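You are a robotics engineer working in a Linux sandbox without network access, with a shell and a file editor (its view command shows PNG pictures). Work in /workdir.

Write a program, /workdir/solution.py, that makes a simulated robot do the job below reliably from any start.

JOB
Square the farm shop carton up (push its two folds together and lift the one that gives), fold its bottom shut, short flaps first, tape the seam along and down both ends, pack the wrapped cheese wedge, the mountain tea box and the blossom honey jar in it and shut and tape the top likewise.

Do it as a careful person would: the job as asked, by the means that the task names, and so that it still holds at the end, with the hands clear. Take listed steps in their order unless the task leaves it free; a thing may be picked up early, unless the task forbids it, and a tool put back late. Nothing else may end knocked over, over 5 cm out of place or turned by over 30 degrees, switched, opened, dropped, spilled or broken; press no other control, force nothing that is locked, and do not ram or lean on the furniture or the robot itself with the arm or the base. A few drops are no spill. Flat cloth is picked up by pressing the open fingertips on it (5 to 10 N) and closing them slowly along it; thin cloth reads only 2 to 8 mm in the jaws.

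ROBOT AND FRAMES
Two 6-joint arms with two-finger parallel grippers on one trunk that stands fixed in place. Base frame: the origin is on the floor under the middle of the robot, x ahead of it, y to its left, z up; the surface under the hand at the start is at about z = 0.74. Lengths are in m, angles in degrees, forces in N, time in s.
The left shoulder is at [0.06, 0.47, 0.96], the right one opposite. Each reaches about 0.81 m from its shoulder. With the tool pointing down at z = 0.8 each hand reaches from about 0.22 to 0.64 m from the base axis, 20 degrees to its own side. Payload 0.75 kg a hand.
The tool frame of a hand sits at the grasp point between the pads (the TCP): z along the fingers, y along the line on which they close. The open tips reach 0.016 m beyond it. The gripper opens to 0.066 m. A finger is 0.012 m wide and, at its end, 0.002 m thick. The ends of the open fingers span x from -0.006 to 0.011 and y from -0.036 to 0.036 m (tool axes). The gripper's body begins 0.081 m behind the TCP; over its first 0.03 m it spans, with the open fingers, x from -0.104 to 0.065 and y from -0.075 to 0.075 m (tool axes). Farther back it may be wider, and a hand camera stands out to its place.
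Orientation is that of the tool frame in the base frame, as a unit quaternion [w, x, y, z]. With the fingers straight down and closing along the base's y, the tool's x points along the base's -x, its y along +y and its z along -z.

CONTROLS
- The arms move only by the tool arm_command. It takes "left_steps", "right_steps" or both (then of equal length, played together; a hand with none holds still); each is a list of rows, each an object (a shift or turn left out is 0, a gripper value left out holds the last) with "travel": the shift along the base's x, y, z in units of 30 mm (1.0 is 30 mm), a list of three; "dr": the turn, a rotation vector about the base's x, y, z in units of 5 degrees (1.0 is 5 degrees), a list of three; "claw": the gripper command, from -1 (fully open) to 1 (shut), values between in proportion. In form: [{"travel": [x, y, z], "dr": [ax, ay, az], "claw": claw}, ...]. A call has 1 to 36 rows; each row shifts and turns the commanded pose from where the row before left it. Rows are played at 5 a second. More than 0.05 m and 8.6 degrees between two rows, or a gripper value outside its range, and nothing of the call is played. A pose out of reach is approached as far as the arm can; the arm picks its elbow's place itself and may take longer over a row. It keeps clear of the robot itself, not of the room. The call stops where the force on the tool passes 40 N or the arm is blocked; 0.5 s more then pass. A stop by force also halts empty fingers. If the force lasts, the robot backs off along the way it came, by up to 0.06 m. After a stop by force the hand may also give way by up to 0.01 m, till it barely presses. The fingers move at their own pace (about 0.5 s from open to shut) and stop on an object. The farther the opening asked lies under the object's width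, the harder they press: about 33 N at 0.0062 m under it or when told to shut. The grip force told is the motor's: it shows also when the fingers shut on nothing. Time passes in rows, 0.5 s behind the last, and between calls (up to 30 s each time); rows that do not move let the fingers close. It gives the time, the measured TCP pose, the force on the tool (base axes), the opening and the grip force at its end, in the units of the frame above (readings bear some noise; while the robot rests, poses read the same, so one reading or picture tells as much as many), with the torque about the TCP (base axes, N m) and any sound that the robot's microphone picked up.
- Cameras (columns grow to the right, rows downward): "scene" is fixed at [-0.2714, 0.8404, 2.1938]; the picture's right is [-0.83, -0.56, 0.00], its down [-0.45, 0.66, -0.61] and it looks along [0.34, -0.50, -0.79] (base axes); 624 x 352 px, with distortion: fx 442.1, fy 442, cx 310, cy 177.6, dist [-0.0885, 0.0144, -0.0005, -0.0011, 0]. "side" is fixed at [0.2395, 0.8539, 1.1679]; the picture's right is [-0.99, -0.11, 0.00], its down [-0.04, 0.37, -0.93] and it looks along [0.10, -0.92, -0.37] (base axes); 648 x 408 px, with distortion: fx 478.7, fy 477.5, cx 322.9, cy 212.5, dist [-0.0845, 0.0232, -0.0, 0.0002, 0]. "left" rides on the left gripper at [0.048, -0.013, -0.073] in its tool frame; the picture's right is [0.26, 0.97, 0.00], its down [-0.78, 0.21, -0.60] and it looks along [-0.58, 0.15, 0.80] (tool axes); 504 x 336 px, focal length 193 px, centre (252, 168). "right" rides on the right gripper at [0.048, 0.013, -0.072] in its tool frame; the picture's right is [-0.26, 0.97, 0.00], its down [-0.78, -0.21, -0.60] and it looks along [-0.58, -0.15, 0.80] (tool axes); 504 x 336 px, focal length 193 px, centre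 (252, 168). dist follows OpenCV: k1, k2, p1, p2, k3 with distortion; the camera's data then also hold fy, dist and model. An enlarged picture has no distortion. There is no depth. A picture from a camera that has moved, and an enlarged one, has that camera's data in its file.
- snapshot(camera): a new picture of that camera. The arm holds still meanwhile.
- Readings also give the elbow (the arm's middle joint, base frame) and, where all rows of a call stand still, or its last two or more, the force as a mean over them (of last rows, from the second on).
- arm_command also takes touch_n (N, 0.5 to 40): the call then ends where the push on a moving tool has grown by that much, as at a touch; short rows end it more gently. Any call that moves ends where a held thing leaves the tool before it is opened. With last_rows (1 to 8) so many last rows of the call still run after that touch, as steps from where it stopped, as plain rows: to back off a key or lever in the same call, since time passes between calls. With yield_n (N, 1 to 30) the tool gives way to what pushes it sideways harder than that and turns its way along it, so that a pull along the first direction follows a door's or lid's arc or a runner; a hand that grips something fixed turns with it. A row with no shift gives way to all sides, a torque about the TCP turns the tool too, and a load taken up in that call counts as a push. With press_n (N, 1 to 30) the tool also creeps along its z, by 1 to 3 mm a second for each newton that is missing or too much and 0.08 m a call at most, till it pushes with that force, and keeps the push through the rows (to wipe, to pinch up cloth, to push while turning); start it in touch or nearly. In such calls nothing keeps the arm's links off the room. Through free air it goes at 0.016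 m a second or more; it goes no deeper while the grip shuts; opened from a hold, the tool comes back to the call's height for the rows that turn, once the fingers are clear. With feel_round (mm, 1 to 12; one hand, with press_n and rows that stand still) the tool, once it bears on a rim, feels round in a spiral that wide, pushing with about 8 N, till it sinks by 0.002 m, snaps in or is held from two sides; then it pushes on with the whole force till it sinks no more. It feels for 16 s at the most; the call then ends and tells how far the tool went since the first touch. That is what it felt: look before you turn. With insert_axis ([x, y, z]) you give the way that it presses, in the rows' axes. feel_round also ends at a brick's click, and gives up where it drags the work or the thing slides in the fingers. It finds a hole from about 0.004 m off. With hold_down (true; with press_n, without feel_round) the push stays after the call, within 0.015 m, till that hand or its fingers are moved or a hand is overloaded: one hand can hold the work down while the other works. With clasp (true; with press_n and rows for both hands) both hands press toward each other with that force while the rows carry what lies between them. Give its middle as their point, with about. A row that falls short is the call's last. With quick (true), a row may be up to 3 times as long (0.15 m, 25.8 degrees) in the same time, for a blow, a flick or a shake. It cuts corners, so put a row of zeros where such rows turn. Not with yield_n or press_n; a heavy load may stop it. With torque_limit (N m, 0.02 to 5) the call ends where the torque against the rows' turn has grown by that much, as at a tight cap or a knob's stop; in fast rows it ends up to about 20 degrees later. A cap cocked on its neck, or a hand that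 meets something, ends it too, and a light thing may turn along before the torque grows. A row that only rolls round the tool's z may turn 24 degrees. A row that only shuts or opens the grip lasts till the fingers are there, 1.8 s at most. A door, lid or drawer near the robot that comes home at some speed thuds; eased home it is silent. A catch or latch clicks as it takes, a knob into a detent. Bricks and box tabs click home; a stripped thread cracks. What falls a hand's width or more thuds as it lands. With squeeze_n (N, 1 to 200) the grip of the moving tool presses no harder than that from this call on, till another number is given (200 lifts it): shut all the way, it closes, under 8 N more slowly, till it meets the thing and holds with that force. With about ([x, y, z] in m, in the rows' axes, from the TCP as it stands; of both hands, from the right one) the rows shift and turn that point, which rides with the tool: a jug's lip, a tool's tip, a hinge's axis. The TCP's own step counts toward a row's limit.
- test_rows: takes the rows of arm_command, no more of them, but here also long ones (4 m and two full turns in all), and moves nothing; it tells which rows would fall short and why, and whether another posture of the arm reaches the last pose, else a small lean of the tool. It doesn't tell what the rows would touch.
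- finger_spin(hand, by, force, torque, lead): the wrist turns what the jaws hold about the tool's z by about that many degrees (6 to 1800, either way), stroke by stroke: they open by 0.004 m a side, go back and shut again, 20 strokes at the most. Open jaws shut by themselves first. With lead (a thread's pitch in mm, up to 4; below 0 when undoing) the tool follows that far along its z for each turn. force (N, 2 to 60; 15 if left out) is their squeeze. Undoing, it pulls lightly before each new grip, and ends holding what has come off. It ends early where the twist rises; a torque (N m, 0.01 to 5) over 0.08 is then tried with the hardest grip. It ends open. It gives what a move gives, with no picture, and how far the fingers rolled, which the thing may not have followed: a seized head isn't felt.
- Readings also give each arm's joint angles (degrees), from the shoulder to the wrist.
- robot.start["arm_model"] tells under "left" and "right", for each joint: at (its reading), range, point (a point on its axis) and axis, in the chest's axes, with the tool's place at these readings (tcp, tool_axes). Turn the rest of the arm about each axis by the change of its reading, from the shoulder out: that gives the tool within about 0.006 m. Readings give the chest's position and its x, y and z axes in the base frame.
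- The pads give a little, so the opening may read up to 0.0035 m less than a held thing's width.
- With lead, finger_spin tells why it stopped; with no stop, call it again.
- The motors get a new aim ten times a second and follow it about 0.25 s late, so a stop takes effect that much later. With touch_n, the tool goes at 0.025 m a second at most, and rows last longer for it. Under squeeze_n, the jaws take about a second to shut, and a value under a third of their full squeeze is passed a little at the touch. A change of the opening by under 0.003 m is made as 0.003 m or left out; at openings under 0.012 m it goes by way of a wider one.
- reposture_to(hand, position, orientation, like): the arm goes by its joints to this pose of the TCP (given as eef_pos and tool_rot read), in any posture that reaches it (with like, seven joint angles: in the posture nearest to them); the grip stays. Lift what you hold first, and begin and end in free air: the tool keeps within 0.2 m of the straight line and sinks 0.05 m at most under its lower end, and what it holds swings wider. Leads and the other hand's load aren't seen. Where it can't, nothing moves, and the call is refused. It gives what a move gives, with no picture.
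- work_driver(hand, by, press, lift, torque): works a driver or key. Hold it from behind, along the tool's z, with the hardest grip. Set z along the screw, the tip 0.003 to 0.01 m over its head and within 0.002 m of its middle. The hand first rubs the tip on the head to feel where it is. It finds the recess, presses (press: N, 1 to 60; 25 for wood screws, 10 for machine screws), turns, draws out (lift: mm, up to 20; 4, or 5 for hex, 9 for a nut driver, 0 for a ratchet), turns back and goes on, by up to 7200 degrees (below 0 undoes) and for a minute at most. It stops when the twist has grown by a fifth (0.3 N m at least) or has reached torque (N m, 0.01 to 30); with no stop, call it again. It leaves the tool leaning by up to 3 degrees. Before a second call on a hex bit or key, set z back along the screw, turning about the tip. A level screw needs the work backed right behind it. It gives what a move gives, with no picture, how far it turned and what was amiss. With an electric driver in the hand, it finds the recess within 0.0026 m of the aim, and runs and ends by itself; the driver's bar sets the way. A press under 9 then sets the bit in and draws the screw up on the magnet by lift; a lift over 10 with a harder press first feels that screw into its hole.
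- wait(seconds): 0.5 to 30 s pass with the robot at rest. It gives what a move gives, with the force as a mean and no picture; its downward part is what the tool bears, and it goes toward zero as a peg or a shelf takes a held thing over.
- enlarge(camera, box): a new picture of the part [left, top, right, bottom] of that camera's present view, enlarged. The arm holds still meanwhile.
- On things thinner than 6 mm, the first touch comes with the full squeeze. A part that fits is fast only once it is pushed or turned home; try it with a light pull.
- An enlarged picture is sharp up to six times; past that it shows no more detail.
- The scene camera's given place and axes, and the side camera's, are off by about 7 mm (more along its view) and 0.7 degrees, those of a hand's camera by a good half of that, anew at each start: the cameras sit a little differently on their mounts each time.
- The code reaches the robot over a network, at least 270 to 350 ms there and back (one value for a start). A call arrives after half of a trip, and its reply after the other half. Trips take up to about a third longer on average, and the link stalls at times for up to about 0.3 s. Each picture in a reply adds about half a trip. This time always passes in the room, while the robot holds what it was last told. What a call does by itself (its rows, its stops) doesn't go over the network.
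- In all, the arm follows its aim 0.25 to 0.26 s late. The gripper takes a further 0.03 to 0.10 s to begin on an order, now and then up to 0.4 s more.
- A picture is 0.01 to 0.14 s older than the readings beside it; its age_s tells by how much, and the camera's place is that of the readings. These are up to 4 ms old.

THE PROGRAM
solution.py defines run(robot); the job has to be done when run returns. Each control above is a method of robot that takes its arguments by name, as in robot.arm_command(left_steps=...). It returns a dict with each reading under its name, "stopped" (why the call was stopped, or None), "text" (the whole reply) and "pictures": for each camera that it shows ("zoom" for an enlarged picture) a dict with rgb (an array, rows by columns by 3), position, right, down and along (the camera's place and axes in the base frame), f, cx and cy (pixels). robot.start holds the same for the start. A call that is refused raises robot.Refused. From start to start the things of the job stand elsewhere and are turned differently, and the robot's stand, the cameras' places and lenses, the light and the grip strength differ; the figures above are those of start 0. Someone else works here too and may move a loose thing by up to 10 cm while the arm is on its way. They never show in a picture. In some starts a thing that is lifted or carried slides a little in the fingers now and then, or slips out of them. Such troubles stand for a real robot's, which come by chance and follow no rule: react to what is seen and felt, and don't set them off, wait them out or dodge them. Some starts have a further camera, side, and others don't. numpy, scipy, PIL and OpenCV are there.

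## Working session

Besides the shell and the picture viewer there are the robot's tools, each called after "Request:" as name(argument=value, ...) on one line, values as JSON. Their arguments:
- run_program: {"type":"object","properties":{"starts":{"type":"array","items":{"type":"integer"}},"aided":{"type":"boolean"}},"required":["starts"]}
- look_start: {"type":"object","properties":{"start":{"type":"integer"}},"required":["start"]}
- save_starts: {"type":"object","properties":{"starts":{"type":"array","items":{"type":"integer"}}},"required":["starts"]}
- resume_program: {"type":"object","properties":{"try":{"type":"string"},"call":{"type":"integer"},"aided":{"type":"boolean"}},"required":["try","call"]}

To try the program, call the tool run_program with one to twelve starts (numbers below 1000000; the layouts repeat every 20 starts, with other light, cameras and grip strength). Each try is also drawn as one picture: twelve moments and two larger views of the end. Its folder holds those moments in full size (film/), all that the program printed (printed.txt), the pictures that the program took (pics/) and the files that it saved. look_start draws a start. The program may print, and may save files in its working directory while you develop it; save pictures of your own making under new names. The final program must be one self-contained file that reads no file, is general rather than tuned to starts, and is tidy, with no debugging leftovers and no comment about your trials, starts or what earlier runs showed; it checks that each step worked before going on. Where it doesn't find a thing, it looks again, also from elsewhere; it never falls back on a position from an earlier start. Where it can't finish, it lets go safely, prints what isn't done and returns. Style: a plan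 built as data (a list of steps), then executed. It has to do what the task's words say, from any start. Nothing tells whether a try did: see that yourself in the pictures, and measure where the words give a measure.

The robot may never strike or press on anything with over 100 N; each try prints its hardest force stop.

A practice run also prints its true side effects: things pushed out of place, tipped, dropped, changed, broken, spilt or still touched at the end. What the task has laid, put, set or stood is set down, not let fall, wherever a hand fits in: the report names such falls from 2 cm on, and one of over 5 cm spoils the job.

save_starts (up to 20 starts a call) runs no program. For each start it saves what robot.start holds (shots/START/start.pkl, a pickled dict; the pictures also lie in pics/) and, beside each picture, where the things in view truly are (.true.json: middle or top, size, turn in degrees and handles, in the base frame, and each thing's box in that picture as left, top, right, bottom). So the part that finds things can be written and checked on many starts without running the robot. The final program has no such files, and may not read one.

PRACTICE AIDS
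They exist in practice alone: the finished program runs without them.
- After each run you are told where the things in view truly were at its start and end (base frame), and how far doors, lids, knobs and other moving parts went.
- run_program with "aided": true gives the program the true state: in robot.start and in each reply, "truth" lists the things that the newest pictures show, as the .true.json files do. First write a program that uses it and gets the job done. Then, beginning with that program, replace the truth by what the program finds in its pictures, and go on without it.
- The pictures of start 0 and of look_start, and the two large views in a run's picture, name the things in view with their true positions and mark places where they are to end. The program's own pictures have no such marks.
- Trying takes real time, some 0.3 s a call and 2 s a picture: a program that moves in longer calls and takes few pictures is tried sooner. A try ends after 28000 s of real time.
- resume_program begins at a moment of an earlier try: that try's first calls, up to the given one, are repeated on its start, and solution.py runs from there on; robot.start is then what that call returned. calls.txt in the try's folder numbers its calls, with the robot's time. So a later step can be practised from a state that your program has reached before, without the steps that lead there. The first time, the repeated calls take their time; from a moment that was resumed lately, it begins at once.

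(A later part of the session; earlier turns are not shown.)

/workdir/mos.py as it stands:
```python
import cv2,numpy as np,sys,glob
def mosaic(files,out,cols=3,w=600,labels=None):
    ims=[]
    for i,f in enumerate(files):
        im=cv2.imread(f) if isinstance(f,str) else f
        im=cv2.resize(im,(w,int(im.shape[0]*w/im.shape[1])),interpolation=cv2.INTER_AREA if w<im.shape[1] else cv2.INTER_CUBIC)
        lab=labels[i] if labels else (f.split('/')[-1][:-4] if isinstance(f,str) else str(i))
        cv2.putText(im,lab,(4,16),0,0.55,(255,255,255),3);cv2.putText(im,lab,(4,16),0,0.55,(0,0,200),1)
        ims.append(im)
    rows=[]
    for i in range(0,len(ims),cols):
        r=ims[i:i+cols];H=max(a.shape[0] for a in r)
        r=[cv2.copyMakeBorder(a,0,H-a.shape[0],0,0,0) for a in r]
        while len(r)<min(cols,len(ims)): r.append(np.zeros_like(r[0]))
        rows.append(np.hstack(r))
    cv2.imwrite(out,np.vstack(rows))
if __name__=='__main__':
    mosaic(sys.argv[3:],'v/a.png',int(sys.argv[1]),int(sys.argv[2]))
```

```bash
cd /workdir; ls; ls x runs | head -120
```

```text
cal1.py
cal2.py
dev.py
dry.py
grid.py
kp.py
mk.py
mos.py
pics
plot.py
runs
shots
solution.py
start0
v
x
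runs:
002_start4
003_start0
004_start10
004_start19
004_start7
005_start10
006_start10
007_start10
008_start10
008_start2
009_start1
010_start10
011_start10
012_start10
013_start10
014_start10
015_start10
016_start10
017_start10
018_start10
019_start10
020_start10
021_start10
022_start10
023_start10
024_start10
025_start10
026_start10
027_start10
028_start10
029_start10
030_start10
031_start10
032_start10
033_start10
034_start10
035_start10
036_start10
037_start10
038_start10
039_start10
040_start10
041_start10

x:
e1.py
e10.py
e11.py
e12.py
e13.py
e14.py
e15.py
e16.py
e17.py
e18.py
e19.py
e2.py
e20.py
e21.py
e22.py
e23.py
e24.py
e25.py
e26.py
e27.py
e28.py
e29.py
e3.py
e4.py
e5.py
e6.py
e7.py
e8.py
e9.py
kin.py
lib.py
mot.py
```

```bash
cd /workdir; cat x/kin.py; cat x/mot.py; cat mk.py
```

```text
import numpy as np, cv2, json, pickle
from scipy.spatial.transform import Rotation as Ro
def q2R(q): return Ro.from_quat([q[1],q[2],q[3],q[0]]).as_matrix()
def R2q(R):
    q=Ro.from_matrix(R).as_quat(); return [q[3],q[0],q[1],q[2]]
def rv(v): return Ro.from_rotvec(np.radians(v)).as_matrix()
def logR(R): return np.degrees(Ro.from_matrix(R).as_rotvec())
def Rx(a):
    a=np.radians(a);c,s=np.cos(a),np.sin(a); return np.array([[1,0,0],[0,c,-s],[0,s,c]])
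def Ry(a):
    a=np.radians(a);c,s=np.cos(a),np.sin(a); return np.array([[c,0,s],[0,1,0],[-s,0,c]])
def Rz(a):
    a=np.radians(a);c,s=np.cos(a),np.sin(a); return np.array([[c,-s,0],[s,c,0],[0,0,1]])
DOWN=np.diag([-1.,1,-1])
SH={'left':np.array([0.06,0.47,0.96]),'right':np.array([0.06,-0.47,0.96])}
SG={'left':np.array([-1,1,1,-1,1,-1.]),'right':np.ones(6)}
RT=Ry(90)
UP=np.array([0.0596,0,0.3]); FORE=0.3; HAND=0.1997
LIM=np.array([[-175,175],[-104,70],[2,178],[-175,175],[-105,126],[-175,175]],float)
def joints(r,h): return np.delete(np.array(r[h+'_joint angles'],float),2)*SG[h]
def fk(h,q,full=False):
    A=Rz(q[0]); B=A@Ry(q[1]); e=SH[h]+B@UP; C=B@Ry(q[2]-90); w=e+C[:,0]*FORE
    D=C@Rx(q[3]); E=D@Ry(q[4]); F=E@Rx(q[5]); p=w+E[:,0]*HAND
    if full: return p,F@RT,np.array([SH[h],SH[h],e,w,w,w]),np.array([[0,0,1],A[:,1],A[:,1],C[:,0],D[:,1],E[:,0]])
    return p,F@RT
def ik(h,p,R,near=None):
    w=p-R[:,2]*HAND-SH[h]; q1=np.degrees(np.arctan2(w[1],w[0])); r=np.hypot(w[0],w[1]); d=np.linalg.norm(w); a=np.linalg.norm(UP)
    c=(a*a+d*d-FORE**2)/(2*a*d)
    if c>1: return None
    lean=np.degrees(np.arctan2(r,w[2])-np.arccos(c)); q2=lean-np.degrees(np.arctan2(UP[0],UP[2]))
    f=np.array([r,w[2]])-a*np.array([np.sin(np.radians(lean)),np.cos(np.radians(lean))])
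    pitch=np.degrees(np.arctan2(-f[1],f[0])); q3=pitch+90-q2
    M=(Rz(q1)@Ry(pitch)).T@R@RT.T
    q5=np.degrees(np.arccos(np.clip(M[0,0],-1,1))); q4=np.degrees(np.arctan2(M[1,0],-M[2,0])); q6=np.degrees(np.arctan2(M[0,1],M[0,2]))
    wrap=lambda x:(x+180)%360-180
    s=[np.array([q1,q2,q3,q4,q5,q6]),np.array([q1,q2,q3,wrap(q4+180),-q5,wrap(q6+180)])]
    if near is None: return s[0]
    return min(s,key=lambda x:np.abs(x-near).sum())
np.set_printoptions(precision=3,suppress=True,linewidth=170)
OFFS={10:{'right':[-1.03,0.13,0.16,4.26,-1.82,1.83],'left':[-0.51,0.06,0.13,2.01,0.2,-0.15]}}
def unit(v): v=np.array(v,float); return v/np.linalg.norm(v)
def frame(z,y=None,x=None):
    z=unit(z)
    if y is not None: x=unit(np.cross(y,z))
    else: x=unit(np.array(x,float)-z*np.dot(x,z))
    return np.c_[x,np.cross(z,x),z]
def claw(w): return float(np.clip(1-2*w/0.066,-1,1))
FRIC=np.array([0.16,0.56,0.48,0.19,0.24,0.18]); SAG=np.array([0,0.09,0.07,0.5,0.4,1.0])
def grav(h,q,load=None):
    p,R,O,A=fk(h,q,True); e=O[2];w=O[3]
    ms=[(0.8,O[0]+(e-O[0])*0.7,2),(0.32,e+(w-e)*0.35,3),(0.41,e+(w-e)*0.8,4),(0.12,w+R[:,2]*0.04,5),(0.6,w+R[:,2]*0.11-R[:,0]*0.02,6)]
    if load is not None: ms.append((load[0],p+R@load[1],6))
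    return np.array([sum(A[j]@np.cross(c-O[j],[0,0,-9.81*m]) for m,c,k in ms if k>j) for j in range(6)])
COMP=np.array([0.45,0.2,0.2,0.6,0.55,0.8])
def jt(h,q,F,r):
    p,R,O,A=fk(h,q,True); return np.einsum('ij,ij->i',A,np.cross(p+R@r-O,F))
class Count:
    def __init__(s,rb,n): s.rb=rb; s.n=n; s.start=rb.start; s.Refused=rb.Refused; s.hook=None
    def __getattr__(s,k):
        def f(**kw):
            if s.hook: s.hook()
            s.n+=1; return getattr(s.rb,k)(**kw)
        return f
RES=None; BB=[]
class Bot:
    def keep(s):
        s.hist[s.rb.n]=dict(cmd=dict(s.cmd),aim=dict(s.aim),lean=dict(s.lean),T=dict(s.T),mem=dict(s.mem),f=dict(s.f),at=dict(s.at),load=dict(s.load)); pickle.dump(s.hist,open('state.pkl','wb'))
    def __init__(s,robot,off):
        s.rb=robot; s.r=robot.start; s.off={h:np.array(v,float) for h,v in off.items()}
        s.cmd={h:s.read(h) for h in SH}; s.log=open('log.txt','w'); s.n=0; s.T={}; s.tr(s.r)
        s.aim={h:s.q(h)+s.off[h] for h in SH}; s.lean={h:np.zeros(6) for h in SH}; s.load={h:None for h in SH}; s.verbose=True; s.f={h:np.zeros(3) for h in SH}; s.at={h:np.array([0,0,0.016]) for h in SH}
        for h in SH: s.cmd[h]=fk(h,s.q(h)-SAG*grav(h,s.q(h)))
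    def tr(s,r):
        for t in r.get('truth') or []: s.T[t['name'].replace('farm shop carton ','')]=t
    def say(s,*a): print(*a,file=s.log,flush=True)
    def read(s,h): return np.array(s.r[h+'_eef_pos']),q2R(s.r[h+'_tool_rot'])
    def q(s,h):
        q=joints(s.r,h); k=ik(h,*s.read(h),q); return k if k is not None and np.abs(k-q).max()<0.3 else q
    def pose(s,h): return fk(h,s.q(h)+s.off[h])
    def goal(s,h): return fk(h,s.aim[h])
    def F(s,h): return np.array(s.r[h+'_wrist_force'])
    def go(s,left=None,right=None,v=0.03,w=7,hold=0,free='lr',**kw):
        P={h:(p if isinstance(p,list) else [p]) for h,p in (('left',left),('right',right)) if p is not None}
        n=max(len(p) for p in P.values()); rows={h:[] for h in P}; cur={h:s.goal(h) for h in P}; c={h:(s.cmd[h],s.aim[h],s.lean[h]) for h in P}; cs={h:[] for h in P}
        for i in range(n):
            W={h:P[h][min(i,len(P[h])-1)] for h in P}
            m=max(1,*[int(np.ceil(max(np.linalg.norm(W[h][0]-cur[h][0])/v,np.linalg.norm(logR(W[h][1]@cur[h][1].T))/w)-1e-6)) for h in P])
            for h in P:
                p0,R0=cur[h]; p1,R1=np.array(W[h][0],float),W[h][1]; d=logR(R1@R0.T); f0=s.f[h]; s.f[h]=np.array(W[h][3],float) if len(W[h])>3 else np.zeros(3)
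                for k in range(1,m+1):
                    cm,q0,ln=c[h]
                    q=ik(h,p0+(p1-p0)*k/m,rv(d*k/m)@R0,q0)
                    if q is None: raise RuntimeError(f'{h} out of reach {p1}')
                    if (q<LIM[:,0]).any() or (q>LIM[:,1]).any(): s.say('LIMIT',h,q)
                    ln=np.clip(ln+(q-q0)/0.3,-1,1)
                    tau=jt(h,q,f0+(s.f[h]-f0)*k/m,s.at[h])+(jt(h,q,[0,0,9.81*s.load[h][0]],s.load[h][1]) if s.load[h] else 0)
                    pr,Rr=fk(h,q-s.off[h]+FRIC*ln-SAG*grav(h,q)+COMP*tau); dp=pr-cm[0]; dr=logR(Rr@cm[1].T)
                    dp*=min(1,0.049/(np.linalg.norm(dp)+1e-9)); dr*=min(1,8.5/(np.linalg.norm(dr)+1e-9))
                    row={'travel':list(dp/0.03),'dr':list(dr/5)}
                    if len(W[h])>2 and W[h][2] is not None and k==1: row['claw']=claw(W[h][2])
                    rows[h].append(row); c[h]=((cm[0]+dp,rv(dr)@cm[1]),q,ln); cs[h].append(c[h])
                cur[h]=(p1,R1)
        for h in P: rows[h]+=[{}]*hold; cs[h]+=[cs[h][-1]]*hold
        N=len(rows[h])
        for i in range(0,N,36):
            s.r=s.rb.arm_command(**{h+'_steps':rows[h][i:i+36] for h in P},**kw); s.tr(s.r)
            for h in P: s.cmd[h],s.aim[h],s.lean[h]=(s.read(h),s.q(h)+s.off[h],np.zeros(6)) if s.r['stopped'] else cs[h][min(i+35,N-1)]
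            if 'reach' in s.r.get('text','') or 'short' in s.r.get('text',''): s.say('TEXT',s.r['text'][:300].replace('\n',' '))
            if 'heard' in s.r.get('text',''): s.say('   HEARD',s.r['text'].split('heard')[-1][:60].strip())
            if s.r['stopped']: s.say('STOP',s.r['stopped'][:90]); break
        for h in P:
            p,R=s.pose(h); e=p-cur[h][0]; er=logR(R@cur[h][1].T)
            if s.verbose: s.say(' c%d'%s.rb.n,h[0],p,'e',(e*1000).round(1),er.round(1),'F',s.F(h).round(0),'w',s.r[h+'_grip_width'],'q',s.q(h).round(0).astype(int))
            if h[0] in free and not s.r['stopped'] and np.linalg.norm(e)<0.04: s.cmd[h]=(s.cmd[h][0]+0.5*e,rv(0.5*er)@s.cmd[h][1])
        return s.r['stopped']
    def grip(s,h,wd,**kw):
        s.r=s.rb.arm_command(**{h+'_steps':[{'claw':claw(wd)},{},{}]},**kw); s.tr(s.r); s.say(' grip',h,s.r[h+'_grip_width'],s.r[h+'_finger_force'],s.r['stopped'])
    def view(s,tag,c=None,r=0.25,cams=('scene','side')):
        for cam in cams:
            pic=s.P0[cam] if cam in ('scene','side') else None
            if c is None or pic is None: rr=s.rb.snapshot(camera=cam); im=rr['pictures'][cam]
            else:
                X=np.array([pic['right'],pic['down'],pic['along']])@(np.array(c)-pic['position']); u,v=pic['f']*X[:2]/X[2]+[pic['cx'],pic['cy']]; d=pic['f']*r/X[2]; H,W=pic['rgb'].shape[:2]
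                rr=s.rb.enlarge(camera=cam,box=[int(max(u-d,0)),int(max(v-d*0.6,0)),int(min(u+d,W)),int(min(v+d*0.6,H))]); im=rr['pictures']['zoom']
            s.tr(rr); cv2.imwrite('v%02d_%s_%s.png'%(s.n,tag,cam),im['rgb'][:,:,::-1])
        s.n+=1; s.state(tag)
    def state(s,tag):
        T=s.T; c=T.get('farm shop carton',{})
        s.say('#',tag,'c%d'%s.rb.n,c.get('centre'),c.get('yaw'),c.get('tilt'),' '.join('%s=%.0f'%(''.join(w[0] for w in n.split()),t['now']) for n,t in sorted(T.items()) if abs(t.get('now',0))>0.6 and n not in('back wall','left wall')))
def boot(robot,st):
    import os
    b=Bot(Count(robot,0),OFFS[st]); b.P0=CAMS[st]; b.hist={}; b.mem={}; b.rb.hook=b.keep; BB.append(b)
    if RES:
        n,d=pickle.loads(RES); b.rb.n=n; b.__dict__.update(d); b.tr(robot.start)
    return b
CAMS={}
import sys,pickle,numpy as np
src=''.join(open('x/'+f+'.py').read()+'\n' for f in ['kin','mot'])
cams={}
for s in (10,):
    d=pickle.load(open(f'shots/{s}/start.pkl','rb'))
    src+=f'CAMS[{s}]={{'+','.join(repr(k)+':dict('+','.join(f'{a}=np.array({np.array(v[a]).tolist()})' for a in ('position','right','down','along','f','cx','cy'))+f',rgb=np.zeros({v["rgb"].shape}))' for k,v in d['pictures'].items() if k in('scene','side'))+'}\n'
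import glob
for f in sys.argv[1:]:
    if f[0]=='@':
        r,n,*o=f[1:].split(':'); o=int(o[0]) if o else 0; h=pickle.load(open(glob.glob(f'runs/{int(r):03d}_*/state.pkl')[0],'rb')); n=int(n); src+='RES=%r\n'%pickle.dumps((n,h[n-o]))
    else: src+=open('x/'+f+'.py').read()+'\n'
src+='_run=run\ndef run(robot):\n    try: _run(robot)\n    finally: BB[0].keep()\n'
open('solution.py','w').write(src)
```

```bash
cd /workdir; cat x/lib.py; cat dev.py
```

```text
A=np.array
tip=lambda p,R,o=(0,0,0.016):(A(p)-R@A(o),R)
def dirv(az,tilt):
    a,t=np.radians(az),np.radians(tilt); return A([np.cos(a)*np.sin(t),np.sin(a)*np.sin(t),-np.cos(t)])
def carry(b,h,p,yaw,q,yaw2,z,zs=0.88):
    R=Rz(yaw)@DOWN; R2=Rz(yaw2)@DOWN
    b.go(**{h:[([*p,zs],R,0.066),([*p,z+0.04],R)]},hold=2); b.go(**{h:([*p,z],R)},v=0.012,hold=1); b.grip(h,0.0,squeeze_n=15); b.grip(h,0.0)
    b.go(**{h:[([*p,zs],R),([*q,zs],R2),([*q,z+0.02],R2)]}); b.go(**{h:([*q,z+0.001],R2)},v=0.008); b.grip(h,0.066,squeeze_n=200); b.go(**{h:([*q,zs],R2)})
def ang(b,n='right wall'): return b.T[n]['now']
def cpos(b): return A(b.T['farm shop carton']['centre'])
from scipy.optimize import least_squares
ROLLER=A([0.142,-0.052,0])
def gunpose(b,R0):
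    g=b.T['red tape gun']; c=A(g['centre']); hv=A(g['handles'][0])-c
    def f(w):
        R=rv(w)@R0; a=np.radians(g['yaw'])
        return [*((R@[-0.0934,-0.017,0]-hv)/0.0007),(np.degrees(np.arccos(np.clip(R[2,2],-1,1)))-g['tilt'])/0.4,(R[0,0]*np.sin(a)-R[1,0]*np.cos(a))/0.008,*(w/50)]
    return c,rv(least_squares(f,np.zeros(3)).x)@R0
def inhand(b,h='right'):
    b.tr(b.rb.snapshot(camera=h)); p,R=b.pose(h)
    if not hasattr(b.rb.rb,'enlarge') or b.rb.rb.Refused is ValueError: b.mem['r']=b.mem['G']@(ROLLER-[-0.045,-0.0175,-0.01]); return
    c,G=gunpose(b,R@b.mem['G']); b.mem['G']=R.T@G; b.mem['r']=R.T@(c+G@ROLLER-p)
    b.say('   gun c%d'%b.rb.n,'roller',c+G@ROLLER,'grip',G.T@(p-c),'rel',logR(b.mem['G']@b.mem['G0'].T).round(0),'M',b.r[h+'_moment'],'w',b.r[h+'_grip_width'],[k for k in b.T if 'tape' in k and 'gun' not in k])
    return c,G
def gunR(t,psi):
    t=unit(t); n=A([0,0,1.]); a=np.radians(psi); X=-(np.cos(a)*t+np.sin(a)*n); Z=np.cross(n,t); return np.c_[X,np.cross(Z,X),Z]
def gunat(b,p,t,psi):
    R=gunR(t,psi)@b.mem['G'].T; return A(p)-R@b.mem['r'],R
def cfit(b):
    T={}
    for cam in('scene','side','left','right'):
        r=b.rb.snapshot(camera=cam); b.tr(r); T.update({t['name'].replace('farm shop carton ',''):t for t in r.get('truth') or []})
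        if sum(k.endswith(('flap','wall')) for k in T)>=7 and any(k.endswith('wall') for k in T): break
    if not T: return b.mem.get('dry')
    th=[180-t['now'] if k=='back wall' else t['now'] for k,t in T.items() if k.endswith('wall')][0]; a=np.radians(th)
    e=A([-np.cos(a),np.sin(a),0]); m=A([np.sin(a),np.cos(a),0]); Y=A([0,1,0]); X=A([1,0,0])
    W={'front':-.075*e-.0015*Y,'back':.075*e+.0015*Y,'left':.11*X+.0015*m,'right':-.11*X-.0015*m}; P=[];Q=[]
    for k,t in T.items():
        w=k.split()
        if w[0] not in W: continue
        if w[1]=='wall': P.append(W[w[0]]); Q.append(t['centre'])
        else: P.append(W[w[0]]+A([0,0,(.051 if w[0] in('front','back') else .047)*(1 if w[1]=='top' else -1)])); Q.append(t['pivot'])
    P=A(P);Q=A(Q); R=Ro.align_vectors(Q-Q.mean(0),P-P.mean(0))[0].as_matrix(); c=Q.mean(0)-R@P.mean(0)
    b.say('  CARTON c%d'%b.rb.n,c,'X',R[:,0].round(2),'Z',R[:,2].round(2),'th',th,' '.join('%s=%.0f'%(''.join(w[0] for w in n.split()),t['now']) for n,t in sorted(T.items()) if n.endswith('flap') and abs(t['now'])>0.6))
    return c,R,th
def touchpt(R,n):
    d=float(R[:,0]@n); return A([0.0025+0.0055*np.clip(d/0.1,-1,1),0,0.016])
def clasp_pose(c,R,pt,a,half,cl,pref):
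    n=-R@A(a,float); y=R@A(cl,float); z=unit(A(pref,float)-y*(y@pref)); Rt=frame(z,y=y)
    return tip(c+R@(A(pt)+A(a,float)*half),Rt,touchpt(Rt,n))
def wall(b,cams=('side','scene','right','left')):
    for cam in cams:
        r=b.rb.snapshot(camera=cam); b.tr(r); T={t['name'].replace('farm shop carton ',''):t for t in r.get('truth') or []}
        v=[180-t['now'] if k=='back wall' else t['now'] for k,t in T.items() if k.endswith('wall') and 'now' in t]
        if v: b.say('  wall c%d'%b.rb.n,v,T.get('farm shop carton',{}).get('centre'),T.get('farm shop carton',{}).get('tilt')); return v[0]
    return 0
def clasp_both(c,R,half,tilt,off=(0,0,0)):
    out={}
    for h,s in(('left',1),('right',-1)):
        X,Y,Z=R.T; t=np.radians(tilt); z=-s*X*np.cos(t)+Z*np.sin(t); Rt=frame(z,y=np.cross(-s*X,-Z))
        out[h]=tip(c+s*X*half+R@A(off),Rt,touchpt(Rt,-s*X))
    return out
def both(b,L,**k): return b.go(left=[w['left'] for w in L],right=[w['right'] for w in L],**k)
def lean(az,tilt,yaw): 
    a=np.radians(az); return rv(tilt*A([np.sin(a),-np.cos(a),0]))@Rz(yaw)@DOWN
def cframe(c,R):
    u=R[:,0]*np.sign(R[0,0]); u=unit([u[0],u[1],0]); return np.c_[u,np.cross([0,0,1],u),[0,0,1]]
def long_way(c,F,zh):
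    X,Y,Z=F.T; wl=0.04
    def at(beta,r,rr,tl,tr,dl=0,dr=0,ax=0,dz=0):
        s,k=np.sin(np.radians(beta)),np.cos(np.radians(beta)); o=A([c[0],c[1],zh+dz])
        RL=F@Rx(-tl)@Ry(-ax)@Rz(180)@DOWN; RR=F@Rx(tr)@Rz(90)@DOWN
        return {'left':tip(o+X*dl+Y*(0.075-r*s+0.003*k)+Z*(r*k+0.003*s),RL,(0.0025,-wl/2,0.016)),'right':tip(o+X*dr-Y*(0.075-rr*s+0.003*k)+Z*(rr*k+0.003*s),RR,(0.0025,0,0.016))}
    return at
def flaps(b,tag=''):
    T={}
    for cam in('side','scene','left','right'):
        r=b.rb.snapshot(camera=cam); b.tr(r); T.update({t['name'].replace('farm shop carton ',''):t for t in r.get('truth') or []})
        if sum(k.endswith(b.mem.get('end','bottom')+' flap') for k in T)==4: break
    b.say('  flaps c%d'%b.rb.n,tag,' '.join('%s=%.1f'%(''.join(w[0] for w in n.split()),t['now']) for n,t in sorted(T.items()) if n.endswith(('flap','right wall')) and abs(t['now'])>0.6))
def dryrun(b): return b.rb.rb.Refused is ValueError
def takegun(b):
    b.go(right=([0.33,-0.5,0.95],DOWN,0.066)); b.tr(b.rb.snapshot(camera='right'))
    g=b.T['red tape gun']; G=Rz(g['yaw']); c=A(g['centre'])
    p=c+G@[-0.045,-0.0175,0]; p[2]=0.759; R=G@Rz(180)@DOWN
    b.go(right=[(p+[0,0,0.15],Rz(-90)@DOWN),(p+[0,0,0.1],R),(p+[0,0,0.04],R)],hold=2)
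    b.go(right=(p,R),v=0.01,hold=1); b.grip('right',0.0,squeeze_n=200)
    b.mem['G']=b.mem['G0']=R.T@G; b.load['right']=(0.4,A([0.04,0,0.05]))
    b.go(right=[(p+[0,0,0.05],R),(p+[0.04,0,0.15],R),(p+[0.08,0,0.25],R)],v=0.015,hold=2,free='')
    if dryrun(b): b.mem['G']=Ry(-39)@b.mem['G0']
    inhand(b)
def tapes(b): b.say('   things',{k:(v.get('centre'),v.get('size')) for k,v in b.T.items() if 'tape' in k and 'gun' not in k})
def jline(b,h,*poses,step=5):
    q=b.aim[h]; out=[]
    for P in poses:
        q1=ik(h,A(P[0],float),P[1],q); n=int(np.ceil(np.abs(q1-q).max()/step))
        out+=[fk(h,q+(q1-q)*k/n) for k in range(1,n+1)]; q=q1
    return out
import pickle, cv2, numpy as np, json, glob
from scipy.spatial.transform import Rotation as Ro
from mos import mosaic
def load(s):
    d=pickle.load(open(f'shots/{s}/start.pkl','rb')); T={}
    for f in glob.glob(f'shots/{s}/pics/*.true.json'):
        for t in json.load(open(f))['things']: T[t['name']]=t
    return d,T
def loadpic(f):
    c=json.load(open(f[:-4]+'.json'))
    c={k:(np.array(v) if isinstance(v,list) else v) for k,v in c.items()}
    c['rgb']=cv2.imread(f)[:,:,::-1].copy(); return c
def proj(c,P):
    P=np.atleast_2d(P)-c['position']; X=P@np.array([c['right'],c['down'],c['along']]).T
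    x=X[:,0]/X[:,2];y=X[:,1]/X[:,2]
    if 'dist' in c:
        k1,k2,p1,p2,k3=c['dist'];r=x*x+y*y;k=1+k1*r+k2*r*r+k3*r**3
        x,y=x*k+2*p1*x*y+p2*(r+2*x*x),y*k+p1*(r+2*y*y)+2*p2*x*y
    return np.c_[c['f']*x+c['cx'],c.get('fy',c['f'])*y+c['cy']]
def ray(c,uv):
    x=(uv[0]-c['cx'])/c['f'];y=(uv[1]-c['cy'])/c.get('fy',c['f'])
    if 'dist' in c:
        x,y=cv2.undistortPoints(np.array([[[x,y]]],float),np.eye(3),np.array(c['dist'],float))[0,0]
    d=x*np.array(c['right'])+y*np.array(c['down'])+np.array(c['along']); return d/np.linalg.norm(d)
def hit(c,uv,z):
    d=ray(c,uv); return c['position']+d*(z-c['position'][2])/d[2]
def draw(im,c,P,col=(0,255,0),sc=1,closed=True):
    q=(proj(c,P)+0.5)*sc-0.5
    cv2.polylines(im,[np.int32(np.clip(q,-1e4,1e4)*16)],closed,col,1,cv2.LINE_AA,4)
```

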